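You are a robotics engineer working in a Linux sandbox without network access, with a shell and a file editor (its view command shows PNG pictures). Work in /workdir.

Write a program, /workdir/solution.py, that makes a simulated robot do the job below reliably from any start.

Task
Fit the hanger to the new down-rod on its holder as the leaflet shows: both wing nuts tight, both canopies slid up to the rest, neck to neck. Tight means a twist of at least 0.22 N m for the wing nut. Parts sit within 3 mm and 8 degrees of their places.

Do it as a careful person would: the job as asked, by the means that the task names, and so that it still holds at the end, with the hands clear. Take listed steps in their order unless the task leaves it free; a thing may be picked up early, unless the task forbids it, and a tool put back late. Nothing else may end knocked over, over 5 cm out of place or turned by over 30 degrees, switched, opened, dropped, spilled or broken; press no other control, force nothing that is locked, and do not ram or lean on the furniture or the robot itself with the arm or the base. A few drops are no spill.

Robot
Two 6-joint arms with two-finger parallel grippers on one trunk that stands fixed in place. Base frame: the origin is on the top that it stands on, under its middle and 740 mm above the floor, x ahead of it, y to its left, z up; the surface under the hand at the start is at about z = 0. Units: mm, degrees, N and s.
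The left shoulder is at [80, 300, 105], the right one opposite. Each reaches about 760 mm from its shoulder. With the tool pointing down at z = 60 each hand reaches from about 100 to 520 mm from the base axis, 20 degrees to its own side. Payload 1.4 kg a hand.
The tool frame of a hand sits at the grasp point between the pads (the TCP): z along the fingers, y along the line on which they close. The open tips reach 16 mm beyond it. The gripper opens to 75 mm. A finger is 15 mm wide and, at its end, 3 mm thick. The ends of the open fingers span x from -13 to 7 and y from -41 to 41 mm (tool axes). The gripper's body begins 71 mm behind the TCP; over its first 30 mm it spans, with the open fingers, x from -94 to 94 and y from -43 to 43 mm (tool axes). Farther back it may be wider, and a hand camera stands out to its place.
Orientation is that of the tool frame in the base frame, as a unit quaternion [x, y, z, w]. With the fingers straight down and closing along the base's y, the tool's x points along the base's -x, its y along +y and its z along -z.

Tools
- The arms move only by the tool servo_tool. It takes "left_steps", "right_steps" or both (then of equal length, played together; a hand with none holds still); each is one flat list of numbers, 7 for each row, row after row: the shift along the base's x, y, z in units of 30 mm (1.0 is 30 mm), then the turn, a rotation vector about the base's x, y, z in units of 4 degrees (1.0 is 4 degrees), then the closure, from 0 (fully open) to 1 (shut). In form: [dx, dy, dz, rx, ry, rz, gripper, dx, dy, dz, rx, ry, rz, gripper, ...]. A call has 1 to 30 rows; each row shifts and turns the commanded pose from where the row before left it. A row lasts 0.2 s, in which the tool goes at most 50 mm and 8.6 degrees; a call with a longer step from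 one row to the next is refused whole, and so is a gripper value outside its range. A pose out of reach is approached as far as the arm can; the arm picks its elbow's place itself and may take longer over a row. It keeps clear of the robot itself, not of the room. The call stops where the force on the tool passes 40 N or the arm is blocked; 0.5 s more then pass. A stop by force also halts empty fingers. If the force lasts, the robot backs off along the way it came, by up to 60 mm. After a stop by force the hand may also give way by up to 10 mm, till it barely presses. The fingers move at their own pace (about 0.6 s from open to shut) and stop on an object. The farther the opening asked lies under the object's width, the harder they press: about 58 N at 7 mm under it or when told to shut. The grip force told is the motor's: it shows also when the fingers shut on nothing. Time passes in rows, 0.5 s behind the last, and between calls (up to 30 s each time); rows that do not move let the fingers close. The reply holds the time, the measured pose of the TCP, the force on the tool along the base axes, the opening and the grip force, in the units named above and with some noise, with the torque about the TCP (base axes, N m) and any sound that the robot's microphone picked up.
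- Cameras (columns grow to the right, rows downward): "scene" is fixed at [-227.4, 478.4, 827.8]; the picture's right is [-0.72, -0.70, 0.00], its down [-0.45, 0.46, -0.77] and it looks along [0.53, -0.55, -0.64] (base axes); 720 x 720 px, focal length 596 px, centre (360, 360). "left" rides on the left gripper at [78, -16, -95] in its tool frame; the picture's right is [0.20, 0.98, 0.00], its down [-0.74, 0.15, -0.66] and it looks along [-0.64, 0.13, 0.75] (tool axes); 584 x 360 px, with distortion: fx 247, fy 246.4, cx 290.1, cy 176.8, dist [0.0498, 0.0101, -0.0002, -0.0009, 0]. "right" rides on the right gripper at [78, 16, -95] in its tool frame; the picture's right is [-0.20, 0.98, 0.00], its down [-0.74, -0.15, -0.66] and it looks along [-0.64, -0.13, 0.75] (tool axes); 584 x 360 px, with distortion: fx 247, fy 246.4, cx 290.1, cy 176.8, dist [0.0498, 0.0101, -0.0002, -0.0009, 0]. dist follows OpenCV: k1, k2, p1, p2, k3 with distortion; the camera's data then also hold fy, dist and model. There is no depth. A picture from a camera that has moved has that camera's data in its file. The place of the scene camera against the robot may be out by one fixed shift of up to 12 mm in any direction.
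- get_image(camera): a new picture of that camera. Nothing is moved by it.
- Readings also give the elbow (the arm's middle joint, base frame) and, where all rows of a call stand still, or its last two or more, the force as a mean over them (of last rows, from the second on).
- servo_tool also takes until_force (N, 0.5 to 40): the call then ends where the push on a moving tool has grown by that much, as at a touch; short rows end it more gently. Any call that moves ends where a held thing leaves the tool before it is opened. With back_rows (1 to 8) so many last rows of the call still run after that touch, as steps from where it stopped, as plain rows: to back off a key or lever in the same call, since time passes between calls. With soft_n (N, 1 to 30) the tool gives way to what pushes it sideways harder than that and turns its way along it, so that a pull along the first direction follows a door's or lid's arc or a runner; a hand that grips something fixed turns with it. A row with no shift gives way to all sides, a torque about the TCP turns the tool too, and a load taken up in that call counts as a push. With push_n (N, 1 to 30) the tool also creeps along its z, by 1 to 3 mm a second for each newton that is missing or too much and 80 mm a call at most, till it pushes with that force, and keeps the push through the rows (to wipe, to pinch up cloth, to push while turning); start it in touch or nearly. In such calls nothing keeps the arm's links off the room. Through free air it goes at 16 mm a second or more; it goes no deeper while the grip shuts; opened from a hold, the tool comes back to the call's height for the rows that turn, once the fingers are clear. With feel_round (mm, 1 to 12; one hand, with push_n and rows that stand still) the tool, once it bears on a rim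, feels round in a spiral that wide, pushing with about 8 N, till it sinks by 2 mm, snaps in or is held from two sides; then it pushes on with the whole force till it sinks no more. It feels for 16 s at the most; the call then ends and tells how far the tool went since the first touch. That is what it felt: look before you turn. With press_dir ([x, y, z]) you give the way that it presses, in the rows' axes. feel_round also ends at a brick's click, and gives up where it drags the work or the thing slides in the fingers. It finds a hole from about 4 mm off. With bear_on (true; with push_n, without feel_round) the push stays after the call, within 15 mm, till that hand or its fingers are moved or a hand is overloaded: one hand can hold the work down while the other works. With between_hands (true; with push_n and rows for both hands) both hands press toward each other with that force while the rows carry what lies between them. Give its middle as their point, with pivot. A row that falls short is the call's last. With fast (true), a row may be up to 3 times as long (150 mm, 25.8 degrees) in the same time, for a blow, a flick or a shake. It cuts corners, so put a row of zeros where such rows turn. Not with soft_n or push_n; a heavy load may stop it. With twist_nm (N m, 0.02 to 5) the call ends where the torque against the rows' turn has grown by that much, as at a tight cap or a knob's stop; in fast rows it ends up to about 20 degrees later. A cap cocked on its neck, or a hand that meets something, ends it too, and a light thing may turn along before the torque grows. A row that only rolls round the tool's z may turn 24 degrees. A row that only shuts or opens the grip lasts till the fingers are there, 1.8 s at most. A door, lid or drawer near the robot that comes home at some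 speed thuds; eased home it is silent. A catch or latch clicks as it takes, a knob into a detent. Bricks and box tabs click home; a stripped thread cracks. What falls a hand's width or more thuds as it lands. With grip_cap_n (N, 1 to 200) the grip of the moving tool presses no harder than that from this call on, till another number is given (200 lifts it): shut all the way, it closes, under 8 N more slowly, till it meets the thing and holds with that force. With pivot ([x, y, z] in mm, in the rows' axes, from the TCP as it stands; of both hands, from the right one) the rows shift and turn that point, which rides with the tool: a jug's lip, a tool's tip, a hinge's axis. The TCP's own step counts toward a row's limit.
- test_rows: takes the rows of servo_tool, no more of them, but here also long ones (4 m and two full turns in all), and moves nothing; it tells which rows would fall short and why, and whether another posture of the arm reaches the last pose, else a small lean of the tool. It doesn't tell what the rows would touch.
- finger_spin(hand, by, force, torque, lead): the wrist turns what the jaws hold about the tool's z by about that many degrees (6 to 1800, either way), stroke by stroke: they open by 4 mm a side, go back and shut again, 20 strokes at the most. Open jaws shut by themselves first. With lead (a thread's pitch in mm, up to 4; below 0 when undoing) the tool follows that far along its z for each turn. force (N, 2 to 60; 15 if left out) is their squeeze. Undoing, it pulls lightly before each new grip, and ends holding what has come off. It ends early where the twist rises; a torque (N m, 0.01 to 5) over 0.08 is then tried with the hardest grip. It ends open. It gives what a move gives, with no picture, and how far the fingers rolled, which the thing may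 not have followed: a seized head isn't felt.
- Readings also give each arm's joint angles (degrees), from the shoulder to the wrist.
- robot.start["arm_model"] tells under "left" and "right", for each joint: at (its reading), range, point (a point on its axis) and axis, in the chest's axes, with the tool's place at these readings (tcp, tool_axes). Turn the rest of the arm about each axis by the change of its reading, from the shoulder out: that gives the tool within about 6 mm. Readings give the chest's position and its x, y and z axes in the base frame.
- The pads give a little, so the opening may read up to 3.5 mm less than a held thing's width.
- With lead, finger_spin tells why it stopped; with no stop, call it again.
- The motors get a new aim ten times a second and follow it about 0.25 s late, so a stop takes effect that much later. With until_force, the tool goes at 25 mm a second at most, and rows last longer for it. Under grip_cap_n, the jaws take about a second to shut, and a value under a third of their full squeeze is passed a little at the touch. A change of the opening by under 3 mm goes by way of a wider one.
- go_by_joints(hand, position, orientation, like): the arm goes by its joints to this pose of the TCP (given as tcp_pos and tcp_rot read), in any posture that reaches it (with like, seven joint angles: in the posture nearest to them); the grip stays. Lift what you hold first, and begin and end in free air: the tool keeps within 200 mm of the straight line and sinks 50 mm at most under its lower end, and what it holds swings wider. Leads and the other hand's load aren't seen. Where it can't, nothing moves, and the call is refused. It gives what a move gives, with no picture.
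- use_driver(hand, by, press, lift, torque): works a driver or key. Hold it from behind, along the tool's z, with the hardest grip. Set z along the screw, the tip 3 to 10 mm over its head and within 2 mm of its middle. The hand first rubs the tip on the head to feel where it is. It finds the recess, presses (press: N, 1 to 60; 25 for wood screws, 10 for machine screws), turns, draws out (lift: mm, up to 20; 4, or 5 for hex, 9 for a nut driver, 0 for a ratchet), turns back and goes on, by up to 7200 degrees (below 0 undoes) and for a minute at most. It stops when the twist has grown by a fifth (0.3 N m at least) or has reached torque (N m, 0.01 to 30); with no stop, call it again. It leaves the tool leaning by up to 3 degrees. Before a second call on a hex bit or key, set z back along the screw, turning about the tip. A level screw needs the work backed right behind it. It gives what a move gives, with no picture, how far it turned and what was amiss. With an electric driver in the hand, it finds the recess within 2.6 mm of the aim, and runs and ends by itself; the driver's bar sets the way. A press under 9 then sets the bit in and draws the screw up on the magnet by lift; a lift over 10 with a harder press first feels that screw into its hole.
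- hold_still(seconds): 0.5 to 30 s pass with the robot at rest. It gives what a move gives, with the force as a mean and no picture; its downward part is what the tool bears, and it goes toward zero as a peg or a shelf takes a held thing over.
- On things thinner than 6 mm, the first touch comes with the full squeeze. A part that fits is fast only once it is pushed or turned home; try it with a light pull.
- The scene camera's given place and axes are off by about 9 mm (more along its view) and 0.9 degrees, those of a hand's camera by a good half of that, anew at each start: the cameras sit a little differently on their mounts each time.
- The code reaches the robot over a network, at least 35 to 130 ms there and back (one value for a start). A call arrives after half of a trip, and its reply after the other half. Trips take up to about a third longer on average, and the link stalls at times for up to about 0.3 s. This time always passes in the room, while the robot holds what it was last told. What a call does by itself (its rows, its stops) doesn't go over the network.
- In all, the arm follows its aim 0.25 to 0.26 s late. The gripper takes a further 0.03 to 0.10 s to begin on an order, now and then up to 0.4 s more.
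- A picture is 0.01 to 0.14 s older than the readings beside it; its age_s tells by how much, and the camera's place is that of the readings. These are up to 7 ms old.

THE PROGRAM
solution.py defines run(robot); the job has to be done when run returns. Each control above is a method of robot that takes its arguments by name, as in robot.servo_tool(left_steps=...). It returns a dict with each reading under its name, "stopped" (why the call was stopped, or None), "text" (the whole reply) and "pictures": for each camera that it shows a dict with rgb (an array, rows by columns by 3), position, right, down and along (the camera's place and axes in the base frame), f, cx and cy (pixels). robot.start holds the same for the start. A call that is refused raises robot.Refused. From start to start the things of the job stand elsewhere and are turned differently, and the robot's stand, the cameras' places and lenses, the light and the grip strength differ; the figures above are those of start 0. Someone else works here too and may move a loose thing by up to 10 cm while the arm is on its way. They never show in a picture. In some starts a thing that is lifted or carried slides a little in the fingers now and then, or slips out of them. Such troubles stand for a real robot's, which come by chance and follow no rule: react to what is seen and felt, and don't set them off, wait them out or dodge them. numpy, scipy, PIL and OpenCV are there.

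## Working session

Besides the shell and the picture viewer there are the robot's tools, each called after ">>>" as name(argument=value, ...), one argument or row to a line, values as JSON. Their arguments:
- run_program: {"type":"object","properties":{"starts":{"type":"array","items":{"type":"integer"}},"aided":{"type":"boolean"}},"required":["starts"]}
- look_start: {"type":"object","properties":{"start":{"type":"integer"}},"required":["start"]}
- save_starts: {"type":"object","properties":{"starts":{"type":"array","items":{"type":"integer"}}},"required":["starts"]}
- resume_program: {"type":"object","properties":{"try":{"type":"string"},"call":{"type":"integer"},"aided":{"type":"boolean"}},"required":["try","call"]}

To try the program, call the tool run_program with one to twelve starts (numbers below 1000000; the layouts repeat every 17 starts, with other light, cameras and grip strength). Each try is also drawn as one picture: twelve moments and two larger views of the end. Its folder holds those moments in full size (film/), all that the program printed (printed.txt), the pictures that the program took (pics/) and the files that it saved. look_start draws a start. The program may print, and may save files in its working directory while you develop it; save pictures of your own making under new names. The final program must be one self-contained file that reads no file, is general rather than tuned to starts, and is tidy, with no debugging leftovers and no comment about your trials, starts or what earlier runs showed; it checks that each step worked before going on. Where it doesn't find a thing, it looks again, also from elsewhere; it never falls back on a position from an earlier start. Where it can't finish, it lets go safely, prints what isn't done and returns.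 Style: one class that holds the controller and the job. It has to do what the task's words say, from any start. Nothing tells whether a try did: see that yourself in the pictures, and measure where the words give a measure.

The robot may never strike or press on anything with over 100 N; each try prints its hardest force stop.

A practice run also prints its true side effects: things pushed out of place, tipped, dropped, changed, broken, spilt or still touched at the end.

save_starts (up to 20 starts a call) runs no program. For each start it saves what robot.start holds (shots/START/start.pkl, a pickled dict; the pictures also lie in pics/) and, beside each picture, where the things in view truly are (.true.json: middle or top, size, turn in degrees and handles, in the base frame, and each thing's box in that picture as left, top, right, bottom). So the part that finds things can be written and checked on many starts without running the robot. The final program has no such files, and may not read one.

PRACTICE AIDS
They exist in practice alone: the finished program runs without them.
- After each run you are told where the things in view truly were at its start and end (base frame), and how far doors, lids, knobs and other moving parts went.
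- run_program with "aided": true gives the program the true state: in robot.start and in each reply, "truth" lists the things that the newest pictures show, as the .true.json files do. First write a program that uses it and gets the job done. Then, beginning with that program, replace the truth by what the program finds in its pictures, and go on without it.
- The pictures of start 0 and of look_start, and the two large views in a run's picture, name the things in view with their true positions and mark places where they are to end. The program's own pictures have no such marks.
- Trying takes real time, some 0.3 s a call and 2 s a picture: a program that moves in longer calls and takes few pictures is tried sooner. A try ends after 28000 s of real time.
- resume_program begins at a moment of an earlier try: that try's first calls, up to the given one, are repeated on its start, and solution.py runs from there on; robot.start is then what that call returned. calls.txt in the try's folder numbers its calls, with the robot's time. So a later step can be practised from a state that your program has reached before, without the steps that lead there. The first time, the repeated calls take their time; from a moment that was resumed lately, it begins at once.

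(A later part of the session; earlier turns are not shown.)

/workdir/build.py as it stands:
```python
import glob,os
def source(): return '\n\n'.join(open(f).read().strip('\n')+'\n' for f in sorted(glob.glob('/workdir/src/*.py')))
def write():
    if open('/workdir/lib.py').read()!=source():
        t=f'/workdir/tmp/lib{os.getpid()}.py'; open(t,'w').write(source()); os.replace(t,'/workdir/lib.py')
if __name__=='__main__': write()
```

```bash
cd /workdir && cat src/d_planning.py probe.py drive.py fake.py an/plantest.py an/t7.py
```

```text
# --------------------------------------------------------------------------
# Clearance and paths
# --------------------------------------------------------------------------

UPPER_ARM = block(-40, 40, -50, 50, -40, 300)


def carried(frames, balls):
    """The middles of balls that ride with frames: (frames, balls, 3)."""
    return balls[:, :3] @ frames[:, :3, :3].transpose(0, 2, 1) + frames[:, None, :3, 3]


def gaps_to(solids, points, radii, beyond=60.0):
    """For each set of balls its least distance to the solids, up to beyond."""
    gaps = np.full(len(points), beyond)
    middles = points.mean(1)
    spans = (np.linalg.norm(points - middles[:, None], axis=2) + radii).max(1)
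    near = distances(solids, middles) < spans + beyond
    for solid, sets in zip(solids[:, None], near):
        if sets.any():
            found = distances(solid, points[sets].reshape(-1, 3)).reshape(-1, len(radii))
            gaps[sets] = np.minimum(gaps[sets], (found - radii).min(1))
    return gaps


def clearance(root, joints, balls, solids, spare=0.0):
    """The least gap of the arm and the tool's balls to the solids and the table; all but the fingertips keep spare."""
    frames = link_frames(root, np.atleast_2d(joints))
    low = balls[:, 2] > -30
    arm = np.concatenate([carried(frames[:, link], link_balls) for link, link_balls in LINK_BALLS], 1)
    groups = [(carried(frames[:, 6], balls[part]), balls[part, 3]) for part in (low, ~low)]
    groups.append((arm, np.concatenate([link_balls[:, 3] for _, link_balls in LINK_BALLS])))
    gaps = [np.minimum(gaps_to(solids, points, radii), (points[..., 2] - radii).min(1))
            for points, radii in groups]
    upper_arm = np.linalg.inv(frames[:, 1]) @ frames[:, 6]
    own = gaps_to(UPPER_ARM, carried(upper_arm, balls[~low]), balls[~low, 3])
    return np.minimum(gaps[0], np.min([*gaps[1:], own], 0) - spare)


def arm_solids(frames):
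    return np.concatenate([moved(UPPER_ARM, frames[1]), block(-100, 35, -50, 50, -40, 285, frames[2]),
                           block(-80, 45, -60, 60, -40, 110, frames[3]), block(-100, 105, -65, 65, -200, TIP, frames[6])])


def through(postures, step=2.5):
    """Postures in small steps along straight lines in joint space."""
    path = [np.array(postures[:1])]
    for start, end in zip(postures, postures[1:]):
        count = int(np.abs((end - start) * [1, 1, 1, 0.6, 0.6, 0.35]).max() / step) + 1
        path.append(np.linspace(start, end, count + 1)[1:])
    return np.concatenate(path)


def way_out(root, joints, balls, solids):
    """The posture a short straight way off along which the gap to everything grows most."""
    shifts = unit(lattice((-1, 0, 1), (-1, 0, 1), (0.1, 0.5, 2)))[:, None] * np.array([[8], [20], [40], [60]])
    postures = joints_for(root, all_shifted(np.tile(tool_at(root, joints), (*shifts.shape[:2], 1, 1)), shifts))
    gaps = clearance(root, postures.reshape(-1, 6), balls, solids).reshape(shifts.shape[:2])
    return postures[(gaps @ [4, 3, 2, 1] + 20 * np.minimum(joint_margin(postures).min(1), 3)).argmax(), -1]


def free_path(root, start, goal, balls, solids, wanted, offsets):
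    """A path in joint space that keeps the wanted gap, or near its ends the gap that these have; else None.

    The joints' limits lie off their nominal places by the offsets.
    """
    ends = np.minimum(clearance(root, [start, goal], balls, solids) - 1, wanted)
    chance, exits = np.random.default_rng(0), []
    for attempt in range(200):
        if attempt == 7:
            exits = [way_out(root, joints, balls, solids) for joints in (start, goal)]
        first, last = exits or (start, goal)
        if attempt < 14:
            lift = np.array([0, -4.0 * (attempt % 7), 0, 0, 0, 0])
            vias = [first + lift, last + lift]
        else:
            spread = np.array([8, 14, 14, 16, 10, 15]) * (0.5 + attempt / 130)
            vias = [first + share * (last - first) + chance.normal([0, -20, 8, 0, 0, 0], spread)
                    for share in np.sort(chance.uniform(-0.2, 1.2, 2)).clip(0, 1)]
            if attempt % 2:
                first, last = [start, goal] + chance.normal([0, -4, 1, 0, 0, 0], [1.5, 2, 2, 2, 0, 0], (2, 6))
        vias = np.clip([first, *vias, last], JOINT_LOW + offsets + 2, JOINT_HIGH + offsets - 2)
        path = through([start, *vias, goal] if attempt else [start, goal])
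        places = tool_at(root, path)[:, :3, 3]
        need = np.minimum(ends[:, None] + 0.2 * np.linalg.norm(places - places[[0, -1], None], axis=2), wanted).min(0)
        need -= np.abs(need) * 0.6 * min(1, attempt // 20 / 5)
        if all((clearance(root, path[k::4], balls, solids) >= need[k::4]).all() for k in (2, 0, 1, 3) if k < len(path)):
            return path
    return None


def between(start, end, count):
    """Poses along the straight line from start, which is left out, to end."""
    step = difference(end, start)
    return np.array([nudged(start, step * (k + 1) / count) for k in range(count)])


# --------------------------------------------------------------------------
# Grasps
# --------------------------------------------------------------------------


def grasps_of(kind, frame):
    """Tool poses that pinch the part where it lies, and the width of each."""
    if kind.holds:
        tools, widths = frame @ np.array([hold for hold, _ in kind.holds]), np.array([width for _, width in kind.holds])
        return tools[tools[:, 2, 2] < -0.2], widths[tools[:, 2, 2] < -0.2]
    pinches = kind.pinches[np.abs(kind.pinches[:, 3:6] @ frame[2, :3]) < 0.72]
    points, closing = apply(frame, pinches[:, :3]), pinches[:, 3:6] @ frame[:3, :3].T
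    down = unit(closing * closing[:, 2:] - Z)
    tools = np.tile(np.eye(4), (len(TILTS), len(pinches), 1, 1))
    for tool, tilt in zip(tools, TILTS):
        tool[:, :3, :3] = np.stack([np.cross(closing, down), closing, down], -1) @ turn(Y, -tilt)
        pads = {depth: pad_point(tilt, depth) for depth in set(pinches[:, 7])}
        tool[:, :3, 3] = points - np.einsum("nij,nj->ni", tool[:, :3, :3], [pads[depth] for depth in pinches[:, 7]])
    return tools.reshape(-1, 4, 4), np.tile(pinches[:, 6], len(TILTS))


def awkward_grasps(kind, frame, chance, count=40000):
    """Tool poses in any attitude whose pads cover two opposite points of the part, at the cost of being askew.

    Each comes with a lead: the direction in the tool's frame along which the hand moves in.
    """
    pinches = kind.all_pinches[chance.integers(len(kind.all_pinches), size=count)]
    across = pinches[:, 3:6] @ frame[:3, :3].T
    closing = unit(across + chance.normal(0, 0.25, (count, 3)) * chance.uniform(size=(count, 1)) ** 0.5)
    aside = unit(np.cross(closing, chance.normal(-Z, 0.6, (count, 3))))
    tools = np.tile(np.eye(4), (count, 1, 1))
    tools[:, :3, :3] = np.stack([aside, closing, np.cross(aside, closing)], -1)
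    pads = chance.uniform([-8, 0, 6], [3.5, 0, 14.5], (count, 3))
    tools[:, :3, 3] = apply(frame, pinches[:, :3]) - np.einsum("nij,nj->ni", tools[:, :3, :3], pads)
    half = np.einsum("ni,nij->nj", across, tools[:, :3, :3]) * pinches[:, 6:7] / 2
    x, _, z = np.array([pads - half, pads + half]).transpose(2, 0, 1)
    cover = np.min([TIP - z, FINGER[-1, 1] - x, 0.7 * (x - np.interp(z, FINGER[:, 0], FINGER[:, 2]))], (0, 1))
    skew = np.degrees(np.arccos((across * closing).sum(1).clip(-1, 1)))
    swing = np.radians(chance.choice([0, 0, -20, 20, -40, 40], count))
    leads = np.c_[np.sin(swing), np.zeros(count), np.cos(swing)]
    keep = (cover > 1.5) & (skew < 27) & ((tools[:, 2, :3] * leads).sum(1) < -0.3)
    costs = (skew / 14) ** 2 + np.maximum(4 - cover, 0) / 1.5 + swing ** 2 + pinches[:, :3] ** 2 @ [1e-3, 1e-3, 0]
    return Record(tools=tools[keep], widths=pinches[keep, 6], leads=leads[keep], costs=costs[keep])


def all_shifted(frames, shifts):
    frames = np.array(frames)
    frames[..., :3, 3] += shifts
    return frames


def backed(tools, distance, leads=Z):
    """Tool poses drawn back along the fingers, or along another direction of their own."""
    return all_shifted(tools, -distance * np.einsum("...ij,...j->...i", tools[..., :3, :3], leads))


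def visits(tools, away=None, leads=Z):
    """The stages through which a hand comes to these poses and leaves them, each with the gap wanted there."""
    lifted = all_shifted(tools, 2.5 * Z)
    last = backed(tools, 25, leads) if away is None else all_shifted(tools, away)
    return [(lifted, 2.5), (backed(lifted, 10, leads), 8), (backed(tools, 40, leads), 15), (last, 10)]


def cheapest(plans):
    return min(filter(None, plans), key=lambda plan: plan.cost, default=None)


def fits_between(kind, frame, tool, width, lead, solids):
    """Whether the open fingers pass the part on their way in, and the part passes the solids on its way out."""
    surface = apply(frame, surface_points(kind.mesh, int(50 * kind.radius)))
    balls, steps = gripper_balls("left", width + kind.slack), [backed(tool, distance, lead) for distance in (0, 6, 14, 25)]
    gaps = cKDTree(surface).query(carried(np.array(steps), balls), distance_upper_bound=25)[0] - balls[:, 3]
    dragged = np.concatenate([surface[::8] + step[:3, 3] - tool[:3, 3] for step in steps])
    return gaps.min() > 2 and distances(solids, dragged).min() > min(distances(solids, surface[::8]).min(), 2) - 1
import sys; sys.path.insert(0,'/workdir')
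from lib import *
import pickle,json,glob,os,re,time
np.set_printoptions(linewidth=200,suppress=True,precision=2)
LS=[-150,150,-250,150,150,50,0,-450,50,150,-400,-100,-100,150,50,-250,50]
def start_no(): return int(re.search(r'start(\d+)',os.getcwd()).group(1))
def origin(k): return np.array([460-50*(k%17==10),LS[k%17]+164,0.])
def truth_of(k):
    T={}
    for f in glob.glob(f'/workdir/shots/{k%17}/pics/*.true.json'):
        for t in json.load(open(f))['things']: T[(t['name'],tuple(t['centre']))]=t
    return [t for t in T.values() if 'size' in t and 'plug' not in t['name'] and 'leaflet' not in t['name']]
KIND={'hanger bolt':BOLT,'hanger strap':STRAP,'brass bush':BUSH,'new down-rod':ROD,'rubber reel':REEL,'wide washer':WASHER,'wing nut':NUT,'new canopy':CANOPY}
KINDS_BY={k.name:k for k in KIND.values()}
def true_things(k):
    out=[]
    for t in truth_of(k):
        kind=KIND[t['name']]; plain=t['tilt'] in ((90,) if kind is CANOPY else (0,1))
        out.append(Record(kind=kind,frame=pose(np.array(t['centre'])-origin(k)+[0,0,{ROD:.5}.get(0,0)] if 0 else np.array(t['centre'])-origin(k),turn(Z,t['yaw']+30*(kind is BOLT))),spread=spread_of(2,2,.7,.5,.5,2),plain=plain,done=False,staged=False))
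    for t in out:
        if t.kind is CANOPY and not t.plain: t.frame=pose(t.frame[:3,3],t.frame[:3,:3]@turn(Y,56.7*SIGN.get(k%17,1)))
    return out
SIGN={}
class Counter:
    def __init__(s,robot,n=0): s.r=robot; s.n=n; s.start=robot.start; s.Refused=getattr(robot,'Refused',Exception); s.texts=open('texts.txt','a'); s.truth={}
    def __getattr__(s,name):
        def f(**k):
            s.n+=1; r=getattr(s.r,name)(**k)
            for t in r.get('truth') or []: s.truth[(t['name'],tuple(t.get('centre',())))]=t
            if r.get('truth'): json.dump(list(s.truth.values()),open('truth.json','w'))
            if name!='get_image': s.texts.write(f'#{s.n} {name} { {a:(b if "steps" not in a else len(b)//7) for a,b in k.items()} }\n{r.get("text")}\n'); s.texts.flush()
            return r
        return f
class Pk(pickle.Pickler):
    def persistent_id(s,o): return o.name if isinstance(o,Record) and hasattr(o,'pinches') else 'Y' if o is Y else None
class Unpk(pickle.Unpickler):
    def persistent_load(s,n): return Y if n=='Y' else KINDS_BY[n]
def save(o,f):
    with open(f,'wb') as h: Pk(h).dump(o)
def unsave(f):
    with open(f,'rb') as h: return Unpk(h).load()
class Dev(HangerFitter):
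    def __init__(s,robot):
        s.logf=open('log.txt','a'); s.t0=time.process_time()
        if robot.start.get('time_s',0)>0.5:
            src,n=open('/workdir/resume.txt').read().split(); s.__dict__.update(unsave(f'/workdir/runs/{src}/ck{int(n):04d}.pk')); s.robot=Counter(robot,int(n)); s.resumed=True; s.upgrade()
        else: s.resumed=False; super().__init__(Counter(robot))
    def upgrade(s):
        if 'fitted' not in s.__dict__:
            done=[t for t in s.things if t.done]; s.fitted=[None]*13
            for k,st in enumerate(STEPS):
                c=[t for t in done if t.kind is st.kind]
                if c: s.fitted[k]=min(c,key=lambda t:np.linalg.norm(t.frame[:3,3]-st.targets[0].frames[0][:3,3])); done=[t for t in done if t is not s.fitted[k]]
            for t in s.things: t.moves=t.replans=0; t.hanging=False; t.plan=getattr(t,'plan',None)
            s.misses,s.upset,s.setbacks,s.last_seen=[],False,0,None; s.__dict__.pop('bolts'); s.__dict__.pop('rod')
            for a in s.arms.values(): a.expected=a.reading; a.trimming=.5; a.lens=lens_of(s.robot.get_image(camera=a.name)['pictures'][a.name])
    def trim(s,arm):
        root=ROOTS[arm.name]; unit_sag=gravity_torques(arm.joints,[(6,1.0,arm.load.grip[:3,3] if arm.load else np.zeros(3))])
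        with open('sag.txt','a') as f: print(json.dumps([s.robot.n,arm.name,arm.load.thing.kind.name if arm.load else '',difference(arm.reading,arm.expected).round(2).tolist(),(arm.joints-joints_for(root,arm.expected)).round(3).tolist(),unit_sag.round(3).tolist(),arm.way.tolist()]),file=f)
        super().trim(arm)
    def say(s,*a):
        a=[round(float(x),2) if isinstance(x,(float,np.floating)) else x for x in a]
        print(f'#{s.robot.n} t{s.reply.get("time_s",0):.0f} c{time.process_time()-s.t0:.0f}',*a,file=s.logf,flush=True)
    def checkpoint(s,tag=''):
        d={k:v for k,v in s.__dict__.items() if k not in('robot','logf','t0','resumed','last','fits','views')}; d['reply']={k:v for k,v in s.reply.items() if k!='pictures'}
        save(d,'ck%04d.pk'%s.robot.n); s.say('CHECKPOINT',tag)
    def look(s,arm):
        v=super().look(arm); v.n=s.robot.n; v.hand=arm.name; s.keep(v); s.say('look',arm.name[0],int(v.anchored),v.found.share,int(v.found.total),v.found.loose); return v
    def keep(s,v):
        arm=s.arms[v.hand]
        save(Record(jpg=cv2.imencode('.png',v.rgb)[1],lens=v.lens,camera=v.camera,tool=v.tool,width=v.width,hand=v.hand,n=v.n,anchored=v.anchored,things=s.things,load=arm.load,links={h:link_frames(s.root(a),s.posture(a)) for h,a in s.arms.items()},stand=s.stand()),'v%04d.pk'%v.n)
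    def refine(s,arm,thing,view,*a,**k):
        f=thing.frame; ok=super().refine(arm,thing,view,*a,**k); s.say('  refine',thing.kind.name,ok,s.last.share,int(s.last.total),difference(s.last.frame,f),thing.frame[:3,3]); s.keep(view); return ok
    def refine_grip(s,arm,view,*a,**k):
        f=arm.load.grip; ok=super().refine_grip(arm,view,*a,**k); s.say('  grip',ok,[(round(x.share,2),int(x.total)) for x in s.fits].__repr__().replace('np.float64',''),difference(arm.load.grip,f),'sd',np.linalg.norm(arm.load.spread,axis=1)); s.keep(view); return ok
import sys; sys.path.insert(0,'/workdir')
from probe import *
import traceback
def run(robot):
    s=Dev(robot); k=start_no(); s.troubles=0; s.patience=6
    try:
        if not s.resumed:
            s.get_ready(); s.say('stand',s.errors[:3]+np.r_[origin(k)[:2],0])
        s.work()
        for a in s.arms.values(): s.park(a)
        s.say('END')
    except Exception: s.say(traceback.format_exc())
    print('fitted',sum(map(bool,s.fitted)),'troubles',s.troubles)
import sys,pickle,os,numpy as np,time
sys.path.insert(0,'/workdir')
from lib import *
class Fake:
    def __init__(s,k):
        s.start=pickle.load(open(f'/workdir/shots/{k}/start.pkl','rb')); s.r=dict(s.start); s.rows=0
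        s.p={h:pose(s.r[h+'_tcp_pos'],Rotation.from_quat(s.r[h+'_tcp_rot']).as_matrix()) for h in HANDS}
    def servo_tool(s,**k):
        for h in HANDS:
            for r in np.reshape(k.get(h+'_steps',[]),(-1,7)):
                assert np.linalg.norm(r[:3])*30<=50 and np.linalg.norm(r[3:6])*4<=8.6
                s.p[h]=nudged(s.p[h],np.r_[r[:3]*30,r[3:6]*4]); s.rows+=1; s.r[h+'_gripper_width']=75*(1-r[6])
            s.r[h+'_tcp_pos']=s.p[h][:3,3]; s.r[h+'_tcp_rot']=Rotation.from_matrix(s.p[h][:3,:3]).as_quat()
        s.r['stopped']=None; s.r['text']=''; return dict(s.r)
    def hold_still(s,seconds): return dict(s.r)
    def get_image(s,camera): return dict(pictures={camera:{}})
if __name__=='__main__':
    k=int(sys.argv[1]); d=f'/workdir/tmp/fake_start{k}'; os.makedirs(d,exist_ok=True); os.chdir(d); import solution; r=Fake(k); solution.run(r); print(r.rows,'rows')
from common import *
import os; os.chdir('/workdir/tmp')
import probe,fake
from probe import *
def found_things(k):
    from sv import truth_run,RUNS
    T=truth_run(RUNS[k]); out=[]
    for t in unsave(f'/workdir/tmp/found{k}.pk'):
        q=min((q for q in T if q.kind is t.kind),key=lambda q:np.linalg.norm(q.at-t.frame[:3,3]))
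        f=t.frame.copy()
        if np.linalg.norm(q.at-f[:3,3])>3: f[:3,3]=q.at
        out.append(thing_of(t.kind,f,spread_of(2,2,.7,.5,.5,2)))
    return out
def fitter(k):
    s=HangerFitter(fake.Fake(k)); s.errors[:2]=-origin(k)[:2]; s.things=found_things(k); s.searching=False
    s.say=lambda *a:None
    for a in s.arms.values(): a.mount=a.given_mount; a.joints=a.parked
    return s
if __name__=='__main__':
  for k in map(int,sys.argv[1:]):
    s=fitter(k); out=[]; t0=time.time()
    for n,st in enumerate(STEPS):
        kind,targets=st.kind,st.targets
        c=[t for t in s.things if t.kind is kind and not s.is_fitted(t)]
        if not c: out.append(kind.name+' ?'); continue
        for m in range(4):
            t1=time.time(); p=s.choose(c,targets); dt=f'({time.time()-t1:.0f}s)'*(time.time()-t1>8)
            if p is None: out.append(kind.name.upper()+' NONE'+dt); s.fitted[n]=c[0]; c[0].frame=targets[0].frames[0]; break
            stg=not p.target.entry
            tag=f'{kind.name[-4:]} {p.arm.name[0]}{p.cost:.1f}'+('>' if stg else '')+('' if stg or p.target is targets[0] else '*')+dt
            if p.awkward:
                T=p.thing.frame@p.hold; tag+=f'[AWK w{p.width} tilt{angle_between(T[:3,2],-Z):.0f} lean{np.degrees(np.arcsin(T[2,1])):.0f} lead{p.lead[0]:.1f} left{angle_between(p.goal[:3,2],Z):.0f}]'
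            if stg or p.cost>4 or dt: out.append(tag)
            if stg: p.thing.moves+=1; p.thing.frame=nearest_rest(kind,p.goal)
            else: s.fitted[n]=p.thing; p.thing.frame=p.goal if kind is not CANOPY else targets[0].frames[0]; break
    print(k,'|'.join(out),round(time.time()-t0,1),flush=True)
from plantest import *
# which solid blocks
import lib
for k,near in ((0,(119,316)),(12,(166,189)),(15,(173,108)),(1,(105,93)),(3,(139,110)),(5,(51,318)),(6,(26,-106)),(7,(43,304)),(9,(35,299)),(9,(115,109)),(10,(149,124)),(11,(18,44)),(15,(62,299)),(9,(119,-501)),(10,(-19,-537))):
    s=fitter(k); t=min(s.things,key=lambda t:np.linalg.norm(t.frame[:2,3]-near))
    tools,w=grasps_of(t.kind,t.frame); best=(-99,)
    for a in s.arms.values():
        j,c=s.reach_costs(a,tools); sol=s.obstacles(a,[t],True)
        for i in np.flatnonzero(np.isfinite(c)):
            balls=gripper_balls(a.name,w[i]+t.kind.slack); gs=[]
            for st,_ in visits(tools[i:i+1],25*Z):
                jj,cc=s.reach_costs(a,st); gs.append(clearance(s.root(a),jj,balls,sol,4)[0] if np.isfinite(cc[0]) else -50)
            if min(gs)>best[0]:
                st=visits(tools[i:i+1],25*Z)[int(np.argmin(gs))][0]; P=apply(st[0],balls[:,:3]); d=distances(sol,P)-balls[:,3]; m=np.unravel_index(d.argmin(),d.shape)
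                best=(min(gs),a.name,np.array(gs),'tilt',round(np.degrees(np.arccos(-tools[i,2,2]))),'solid',m[0],sol[m[0],:3],sol[m[0],12:15],'ball',balls[m[1]],round(d.min(),1),'table',(P[:,2]-balls[:,3]).min().round(1))
    print(k,t.kind.name,t.frame[:3,3],(t.frame[:2,3]+origin(k)[:2]),*best)
```

```bash
cd /workdir && cp drive.py solution.py && python build.py && python -c "import lib" && head -30 src/a_geometry.py && ls runs | tail -3 && free -m
```

```text
import os

os.environ.setdefault("OPENBLAS_NUM_THREADS", "1")

from itertools import islice
from types import SimpleNamespace as Record

import cv2
import numpy as np
from scipy.spatial import cKDTree
from scipy.spatial.transform import Rotation

cv2.setNumThreads(1)

# --------------------------------------------------------------------------
# Poses: 4 x 4 matrices, in millimetres and degrees
# --------------------------------------------------------------------------

X, Y, Z = np.eye(3)


def unit(v):
    v = np.asarray(v, float)
    return v / (np.linalg.norm(v, axis=-1, keepdims=True) + 1e-12)


def turn(axis, degrees=1.0):
    """Rotation matrix for the rotation vector axis * degrees."""
    return cv2.Rodrigues(np.radians(np.asarray(axis, float) * degrees))[0]

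020_start237
020_start300
020_start301
               total        used        free      shared  buff/cache   available
Mem:            3987         367        3557          13         289        3619
Swap:              0           0           0
```

>>> run_program(
  starts=[340,341,344,348,351,353],
  aided=true,
)

```text
start 340: the program ran to its end; ended at 2505 s after 1269 calls; force stops 0; side effects: none; picture: runs/021_start340/film.png
truly, at the start (base frame, mm): hanger bolt middle [467.0, 48.0, 21.0], turned 70.0 degrees; hanger bolt middle [255.0, 270.0, 21.0], turned 145.0 degrees; hanger strap middle [315.0, 15.0, 14.0], turned -77.0 degrees; new down-rod middle [251.0, -219.0, 9.0], turned 81.0 degrees; brass bush middle [555.0, 98.0, 9.0], turned 55.0 degrees; rubber reel middle [579.0, 330.0, 9.0], turned -83.0 degrees; hanger strap middle [355.0, -228.0, 2.0], turned -81.0 degrees; wide washer middle [428.0, 187.0, 9.0], turned -98.0 degrees; wide washer middle [331.0, 155.0, 9.0], turned -66.0 degrees; new canopy middle [353.0, -646.0, 26.0], turned 138.0 degrees; new canopy middle [438.0, -401.0, 26.0], turned 11.0 degrees; wing nut middle [209.0, 141.0, 9.0], turned -107.0 degrees; wing nut middle [384.0, -72.0, 9.0], turned 161.0 degrees; yellow plug middle [399.0, 342.0, 7.0], turned -90.0 degrees; yellow test lead middle [287.0, 400.0, 3.0]; yellow plug middle [399.0, 458.0, 7.0], turned -90.0 degrees
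truly, at the end (base frame, mm): hanger bolt middle [460.0, -50.0, 56.0], turned 84.0 degrees; hanger bolt middle [460.0, 14.0, 56.0], turned -96.0 degrees; hanger strap middle [460.0, -18.0, 42.0], turned -91.0 degrees; new down-rod middle [461.0, -185.0, 53.0], turned -90.0 degrees; rubber reel middle [460.0, 14.0, 52.0], turned -127.0 degrees; hanger strap middle [460.0, -18.0, 63.0], turned 90.0 degrees; wide washer middle [460.0, 14.0, 66.0], turned -16.0 degrees; new canopy middle [461.0, -285.0, 52.0], turned 90.0 degrees; new canopy middle [461.0, -231.0, 52.0], turned -90.0 degrees; wing nut middle [460.0, 14.0, 76.0], turned -122.0 degrees; wing nut middle [460.0, -50.0, 74.0], turned -120.0 degrees; yellow test lead middle [287.0, 400.0, 3.0]; black plug middle [399.0, 517.0, 7.0], turned -90.0 degrees; yellow plug middle [399.0, 458.0, 7.0], turned -90.0 degrees; yellow plug middle [399.0, 342.0, 7.0], turned -90.0 degrees
fitted 13 troubles 2

start 341: the program ran to its end; ended at 2301 s after 1303 calls; force stops 0; side effects: none; picture: runs/021_start341/film.png
truly, at the start (base frame, mm): hanger bolt middle [197.0, 239.0, 21.0], turned -169.0 degrees; hanger bolt middle [232.0, 170.0, 21.0], turned -157.0 degrees; hanger strap middle [400.0, 294.0, 2.0], turned -100.0 degrees; new down-rod middle [407.0, -78.0, 9.0], turned 75.0 degrees; brass bush middle [471.0, 369.0, 9.0], turned 97.0 degrees; rubber reel middle [505.0, 566.0, 14.0], turned -43.0 degrees; hanger strap middle [369.0, 150.0, 2.0], turned -113.0 degrees; wide washer middle [351.0, 506.0, 9.0], turned -65.0 degrees; wide washer middle [421.0, 512.0, 9.0], turned -108.0 degrees; new canopy middle [217.0, -195.0, 26.0], turned -67.0 degrees; new canopy middle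 [332.0, -291.0, 26.0], turned -59.0 degrees; wing nut middle [579.0, 472.0, 9.0], turned -26.0 degrees; wing nut middle [565.0, 407.0, 9.0], turned 25.0 degrees; yellow test lead middle [287.0, 700.0, 3.0]; yellow plug middle [399.0, 642.0, 7.0], turned -90.0 degrees; yellow plug middle [399.0, 758.0, 7.0], turned -90.0 degrees
truly, at the end (base frame, mm): hanger strap middle [460.0, 282.0, 42.0], turned 89.0 degrees; new down-rod middle [461.0, 115.0, 53.0], turned 90.0 degrees; rubber reel middle [460.0, 314.0, 53.0], turned 134.0 degrees; hanger strap middle [460.0, 282.0, 63.0], turned 89.0 degrees; wide washer middle [460.0, 314.0, 66.0], turned 47.0 degrees; wide washer middle [460.0, 250.0, 66.0], turned 82.0 degrees; new canopy middle [461.0, 68.0, 52.0], turned -90.0 degrees; new canopy middle [461.0, 15.0, 52.0], turned 90.0 degrees; wing nut middle [460.0, 250.0, 76.0], turned -85.0 degrees; wing nut middle [460.0, 314.0, 76.0], turned 94.0 degrees; yellow test lead middle [287.0, 700.0, 3.0]; yellow plug middle [399.0, 642.0, 7.0], turned -90.0 degrees; yellow plug middle [399.0, 758.0, 7.0], turned -90.0 degrees; black plug middle [399.0, 817.0, 7.0], turned -90.0 degrees
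fitted 13 troubles 4

start 344: the program ran to its end; ended at 2305 s after 1368 calls; force stops 0; side effects: none; picture: runs/021_start344/film.png
truly, at the start (base frame, mm): hanger bolt middle [222.0, 381.0, 21.0], turned 122.0 degrees; hanger bolt middle [603.0, 511.0, 21.0], turned 138.0 degrees; hanger strap middle [261.0, 225.0, 2.0], turned -88.0 degrees; new down-rod middle [153.0, 13.0, 9.0], turned 117.0 degrees; brass bush middle [449.0, 486.0, 17.0], turned -31.0 degrees; rubber reel middle [414.0, 303.0, 9.0], turned -94.0 degrees; hanger strap middle [386.0, 67.0, 2.0], turned -66.0 degrees; wide washer middle [309.0, 494.0, 9.0], turned -123.0 degrees; wide washer middle [357.0, 512.0, 9.0], turned -88.0 degrees; new canopy middle [362.0, -3.0, 26.0], turned 28.0 degrees; new canopy middle [412.0, -343.0, 26.0], turned 100.0 degrees; wing nut middle [363.0, 583.0, 9.0], turned -101.0 degrees; wing nut middle [401.0, 215.0, 9.0], turned 92.0 degrees; yellow test lead middle [287.0, 700.0, 3.0]; yellow plug middle [399.0, 642.0, 7.0], turned -90.0 degrees; yellow plug middle [399.0, 758.0, 7.0], turned -90.0 degrees
truly, at the end (base frame, mm): hanger strap middle [460.0, 281.0, 42.0], turned -90.0 degrees; new down-rod middle [461.0, 115.0, 53.0], turned 90.0 degrees; rubber reel middle [459.0, 315.0, 53.0], turned -155.0 degrees; hanger strap middle [460.0, 281.0, 63.0], turned -90.0 degrees; wide washer middle [460.0, 249.0, 66.0], turned 33.0 degrees; wide washer middle [460.0, 314.0, 66.0], turned 97.0 degrees; new canopy middle [461.0, 15.0, 52.0], turned 90.0 degrees; new canopy middle [461.0, 69.0, 52.0], turned -90.0 degrees; wing nut middle [460.0, 250.0, 76.0], turned -97.0 degrees; wing nut middle [460.0, 314.0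, 76.0], turned 147.0 degrees; yellow test lead middle [287.0, 700.0, 3.0]; yellow plug middle [399.0, 642.0, 7.0], turned -90.0 degrees; yellow plug middle [399.0, 758.0, 7.0], turned -90.0 degrees
fitted 13 troubles 3

start 348: the program ran to its end; ended at 1923 s after 1102 calls; force stops 0; side effects: none; picture: runs/021_start348/film.png
truly, at the start (base frame, mm): hanger bolt middle [373.0, 346.0, 29.0], turned 179.0 degrees; hanger bolt middle [190.0, 194.0, 21.0], turned 144.0 degrees; hanger strap middle [274.0, 205.0, 2.0], turned -107.0 degrees; new down-rod middle [156.0, -71.0, 9.0], turned 85.0 degrees; brass bush middle [228.0, 513.0, 9.0], turned 88.0 degrees; rubber reel middle [396.0, 207.0, 9.0], turned 26.0 degrees; wide washer middle [421.0, 341.0, 9.0], turned -116.0 degrees; wide washer middle [361.0, 387.0, 9.0], turned -63.0 degrees; new canopy middle [428.0, -336.0, 26.0], turned -44.0 degrees; new canopy middle [398.0, -183.0, 26.0], turned 22.0 degrees; wing nut middle [329.0, 495.0, 9.0], turned -56.0 degrees; wing nut middle [593.0, 360.0, 9.0], turned 138.0 degrees; yellow plug middle [399.0, 542.0, 7.0], turned -90.0 degrees; hanger leaflet middle [606.0, 50.0, 214.0], turned -90.0 degrees; yellow test lead middle [287.0, 600.0, 3.0]; yellow plug middle [399.0, 658.0, 7.0], turned -90.0 degrees
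truly, at the end (base frame, mm): hanger bolt middle [460.0, 214.0, 56.0], turned 148.0 degrees; hanger bolt middle [460.0, 150.0, 56.0], turned -37.0 degrees; hanger strap middle [460.0, 181.0, 42.0], turned -91.0 degrees; new down-rod middle [461.0, 15.0, 53.0], turned 90.0 degrees; rubber reel middle [460.0, 213.0, 53.0], turned -127.0 degrees; hanger strap middle [460.0, 182.0, 64.0], turned -90.0 degrees; wide washer middle [460.0, 150.0, 66.0], turned 17.0 degrees; wide washer middle [460.0, 214.0, 67.0], turned 83.0 degrees; new canopy middle [428.0, -336.0, 26.0], turned -44.0 degrees; new canopy middle [304.0, -407.0, 26.0], turned -91.0 degrees; wing nut middle [460.0, 150.0, 76.0], turned -80.0 degrees; wing nut middle [466.0, 304.0, 15.0], turned -102.0 degrees; yellow plug middle [399.0, 542.0, 7.0], turned -90.0 degrees; yellow test lead middle [287.0, 600.0, 3.0]; hanger leaflet middle [606.0, 50.0, 214.0], turned -90.0 degrees
fitted 10 troubles 7

start 351: the program ran to its end; ended at 2532 s after 1440 calls; force stops 0; side effects: hg canopy is still touched; picture: runs/021_start351/film.png
truly, at the start (base frame, mm): hanger bolt middle [508.0, 359.0, 21.0], turned -3.0 degrees; hanger bolt middle [612.0, 199.0, 21.0], turned 113.0 degrees; hanger strap middle [385.0, 82.0, 2.0], turned -119.0 degrees; new down-rod middle [269.0, -196.0, 9.0], turned -6.0 degrees; brass bush middle [397.0, 216.0, 17.0], turned 127.0 degrees; rubber reel middle [462.0, 341.0, 9.0], turned -91.0 degrees; hanger strap middle [271.0, -30.0, 2.0], turned -87.0 degrees; wide washer middle [357.0, 270.0, 9.0], turned -115.0 degrees; wide washer middle [359.0, 189.0, 9.0], turned -99.0 degrees; new canopy middle [414.0, -370.0, 26.0], turned 99.0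 degrees; new canopy middle [381.0, -453.0, 26.0], turned 64.0 degrees; wing nut middle [207.0, 137.0, 9.0], turned 88.0 degrees; wing nut middle [478.0, 108.0, 9.0], turned 124.0 degrees; yellow plug middle [399.0, 392.0, 7.0], turned -90.0 degrees; yellow test lead middle [287.0, 450.0, 3.0]; yellow plug middle [399.0, 508.0, 7.0], turned -90.0 degrees
truly, at the end (base frame, mm): hanger bolt middle [460.0, 64.0, 56.0], turned -36.0 degrees; hanger bolt middle [460.0, 0.0, 56.0], turned 24.0 degrees; hanger strap middle [460.0, 32.0, 63.0], turned -91.0 degrees; new down-rod middle [461.0, -135.0, 53.0], turned -90.0 degrees; rubber reel middle [460.0, 64.0, 53.0], turned -150.0 degrees; hanger strap middle [460.0, 32.0, 42.0], turned -90.0 degrees; wide washer middle [460.0, 0.0, 66.0], turned 4.0 degrees; wide washer middle [460.0, 64.0, 66.0], turned 52.0 degrees; new canopy middle [461.0, -181.0, 52.0], turned -90.0 degrees; new canopy middle [462.0, -328.0, 52.0], turned 90.0 degrees; wing nut middle [460.0, 0.0, 76.0], turned 39.0 degrees; wing nut middle [460.0, 64.0, 76.0], turned 66.0 degrees; hanger leaflet middle [606.0, -100.0, 214.0], turned -90.0 degrees; yellow test lead middle [287.0, 450.0, 3.0]; yellow plug middle [399.0, 392.0, 7.0], turned -90.0 degrees
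fitted 12 troubles 7

start 353: the program ran to its end; ended at 1353 s after 899 calls; force stops 0; side effects: hg strap is still touched; picture: runs/021_start353/film.png
truly, at the start (base frame, mm): hanger bolt middle [335.0, 592.0, 21.0], turned -154.0 degrees; hanger bolt middle [379.0, 600.0, 21.0], turned 4.0 degrees; hanger strap middle [322.0, 300.0, 14.0], turned -102.0 degrees; new down-rod middle [193.0, -51.0, 9.0], turned -57.0 degrees; brass bush middle [489.0, 358.0, 9.0], turned -92.0 degrees; rubber reel middle [226.0, 141.0, 9.0], turned 158.0 degrees; hanger strap middle [363.0, 108.0, 2.0], turned -110.0 degrees; wide washer middle [355.0, 493.0, 9.0], turned -122.0 degrees; wide washer middle [420.0, 432.0, 9.0], turned -58.0 degrees; new canopy middle [449.0, -34.0, 26.0], turned 78.0 degrees; new canopy middle [607.0, -209.0, 26.0], turned -9.0 degrees; wing nut middle [214.0, 378.0, 9.0], turned -146.0 degrees; wing nut middle [174.0, 432.0, 9.0], turned -78.0 degrees; yellow test lead middle [287.0, 700.0, 3.0]; yellow plug middle [399.0, 642.0, 7.0], turned -90.0 degrees; yellow plug middle [399.0, 758.0, 7.0], turned -90.0 degrees
truly, at the end (base frame, mm): hanger bolt middle [460.0, 314.0, 56.0], turned 30.0 degrees; hanger bolt middle [460.0, 250.0, 56.0], turned 90.0 degrees; hanger strap middle [461.0, 281.0, 42.0], turned -90.0 degrees; new down-rod middle [461.0, 114.0, 53.0], turned -90.0 degrees; rubber reel middle [460.0, 314.0, 53.0], turned -141.0 degrees; hanger strap middle [457.0, 281.0, 92.0], turned 91.0 degrees; wide washer middle [355.0, 493.0, 9.0], turned -122.0 degrees; wide washer middle [420.0, 432.0, 9.0], turned -58.0 degrees; new canopy middle [358.0, -314.0, 26.0], turned -5.0 degrees;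 new canopy middle [607.0, -209.0, 26.0], turned -9.0 degrees; wing nut middle [214.0, 378.0, 9.0], turned -146.0 degrees; wing nut middle [174.0, 432.0, 9.0], turned -78.0 degrees; hanger leaflet middle [606.0, 150.0, 214.0], turned -90.0 degrees
fitted 6 troubles 7
```

```bash
cd /workdir && for s in 340 341 344 348 351 353; do echo == $s; grep -E "CHECKPOINT|TROUBLE|PLAN|Error|END|no look|landed" runs/021_start$s/log.txt | grep -B1 -A0 -E "TROUBLE|END|Error|landed|no look" | cut -c1-170; done
```

```text
== 340
#437 t944 c239 PLAN washer left 0.85 11.2 False 24.0 [0. 0. 1.] [ 0.   0.  66.3] 0
#446 t966 c240 TROUBLE Missing washer
--
#1126 t2288 c476 PLAN canopy right 2.65 76.8 False 3.0 [0. 0. 1.] [   0.  -298.6   52.5] 0
#1223 t2431 c493 TROUBLE Trouble the canopy does not go onto its place
--
#1268 t2500 c501 CHECKPOINT the second canopy
#1269 t2504 c501 END
== 341
#304 t604 c157 PLAN strap left 0.82 14.5 False 26.0 [0. 0. 1.] [  0.  -32.   63.5] 0
#386 t727 c174 TROUBLE Trouble the strap does not go onto its place
#386 t727 c174 CHECKPOINT the upper strap
#389 t730 c174 TROUBLE Trouble there is no room to put the strap down
--
#490 t880 c193 PLAN washer left 0.61 11.2 False 24.0 [0. 0. 1.] [  0.  -64.   66.3] 0
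#498 t894 c194 TROUBLE Trouble the hand was stopped
--
#1070 t1883 c292 PLAN canopy right 1.73 0.0 False 3.0 [0. 0. 1.] [-280.  -360.    25.5] 0
#1083 t1922 c301 TROUBLE Trouble the hand was stopped
--
#1302 t2293 c381 CHECKPOINT the second canopy
#1303 t2301 c381 END
== 344
#109 t276 c83 PLAN bolt left 0.53 5.5 False 7.8 [0. 0. 1.] [ 0.   0.  55.5] 0
#119 t298 c85 TROUBLE Trouble the arm was stopped on its way
--
#374 t726 c174 PLAN strap left 3.6 14.5 False 26.0 [0. 0. 1.] [  0.  -32.   63.5] 0
#385 t749 c175 TROUBLE Trouble the arm was stopped on its way
--
#424 t808 c186 PLAN washer left 0.62 11.2 False 24.0 [0. 0. 1.] [ 0.   0.  66.3] 0
#436 t833 c188 TROUBLE Trouble the washer has slipped
--
#1367 t2299 c326 CHECKPOINT the second canopy
#1368 t2305 c326 END
== 348
#149 t366 c106 PLAN strap left 0.65 36.5 False 26.0 [0. 0. 1.] [  0.  -32.   41.5] 0
#236 t489 c119 TROUBLE Trouble the strap does not go onto its place
--
#245 t503 c121 PLAN strap left 0.68 36.5 False 26.0 [0. 0. 1.] [  0.  -32.   41.5] 0
#331 t619 c132 TROUBLE Trouble the strap does not go onto its place
--
#340 t633 c133 PLAN strap left 0.69 36.5 False 26.0 [0. 0. 1.] [  0.  -32.   41.5] 0
#426 t750 c146 TROUBLE Trouble the strap does not go onto its place
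--
#482 t826 c155 PLAN bush left 0.82 33.5 False 13.0 [0. 0. 1.] [ 0.   0.  52.3] 0
#486 t835 c155 TROUBLE Missing bush
--
#958 t1644 c244 PLAN wing nut left 4.64 9.2 False 15.0 [0. 0. 1.] [ 0.  0. 76.] 150
#1057 t1786 c273 TROUBLE Missing wing nut
#1057 t1786 c273 CHECKPOINT the outer wing nut
#1062 t1799 c275 landed? 0.14 231.15 [ 0.03 -0.05 75.97]
#1078 t1843 c298 PLAN wing nut left 1.4 9.2 False 38.6 [0. 0. 1.] [ 0.  0. 76.] 150
#1085 t1857 c299 TROUBLE Missing wing nut
--
#1100 t1888 c354 PLAN wing nut left 2.09 0.0 True 38.6 [0. 0. 1.] [-300.   -260.     11.36] 0
#1102 t1922 c355 TROUBLE Missing wing nut
== 351
#305 t616 c139 PLAN strap left 2.94 14.5 False 26.0 [0. 0. 1.] [  0.  -32.   63.5] 0
#386 t728 c152 TROUBLE Trouble the strap does not go onto its place
--
#889 t1638 c260 PLAN canopy right 1.28 96.5 False 27.0 [0. 0. 1.] [   0.  -246.6   52.5] 0
#981 t1770 c274 TROUBLE Trouble the canopy does not go onto its place
--
#1068 t1905 c300 PLAN canopy right 2.66 76.8 False 3.0 [0. 0. 1.] [   0.  -298.6   52.5] 0
#1166 t2045 c320 TROUBLE Trouble the canopy does not go onto its place
--
#1175 t2060 c323 PLAN canopy right 0.12 76.8 False 3.0 [0. 0. 1.] [   0.  -298.6   52.5] 0
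#1256 t2183 c350 TROUBLE Trouble the canopy does not go onto its place
--
#1265 t2201 c356 PLAN canopy right 0.13 76.8 False 3.0 [0. 0. 1.] [   0.  -298.6   52.5] 0
#1352 t2392 c443 TROUBLE Trouble the canopy does not go onto its place
#1352 t2392 c443 CHECKPOINT the second canopy
#1361 t2409 c449 TROUBLE Missing canopy
--
#1371 t2425 c456 PLAN canopy right 1.91 76.8 False 27.0 [0. 0. 1.] [   0.  -298.6   52.5] 0
#1440 t2532 c470 TROUBLE Trouble the canopy jams
== 353
#97 t244 c85 PLAN bolt left 0.43 5.5 False 7.8 [0. 0. 1.] [ 0.   0.  55.5] 0
#147 t335 c97 TROUBLE Trouble the bolt lies badly in the fingers
--
#156 t349 c100 PLAN bolt left 0.42 5.5 False 7.8 [0. 0. 1.] [ 0.   0.  55.5] 0
#209 t425 c106 TROUBLE Trouble the bolt lies badly in the fingers
--
#218 t439 c111 PLAN bolt left 0.42 5.5 False 7.8 [0. 0. 1.] [ 0.   0.  55.5] 0
#271 t514 c116 TROUBLE Trouble the bolt lies badly in the fingers
--
#541 t888 c163 PLAN reel left 0.52 33.5 False 40.0 [0. 0. 1.] [ 0.  0. 52.] 0
#608 t972 c172 TROUBLE Trouble the reel jams
--
#617 t988 c174 PLAN reel left 0.52 33.5 False 40.0 [0. 0. 1.] [ 0.  0. 52.] 0
#690 t1073 c182 TROUBLE Trouble the reel jams
--
#725 t1121 c188 PLAN strap left 2.0 14.5 False 26.0 [0. 0. 1.] [  0.  -32.   63.5] 0
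#808 t1235 c200 TROUBLE Trouble the strap does not go onto its place
--
#817 t1248 c202 PLAN strap left 2.05 14.5 False 26.0 [0. 0. 1.] [  0.  -32.   63.5] 0
#899 t1353 c214 TROUBLE Trouble the strap does not go onto its place
```

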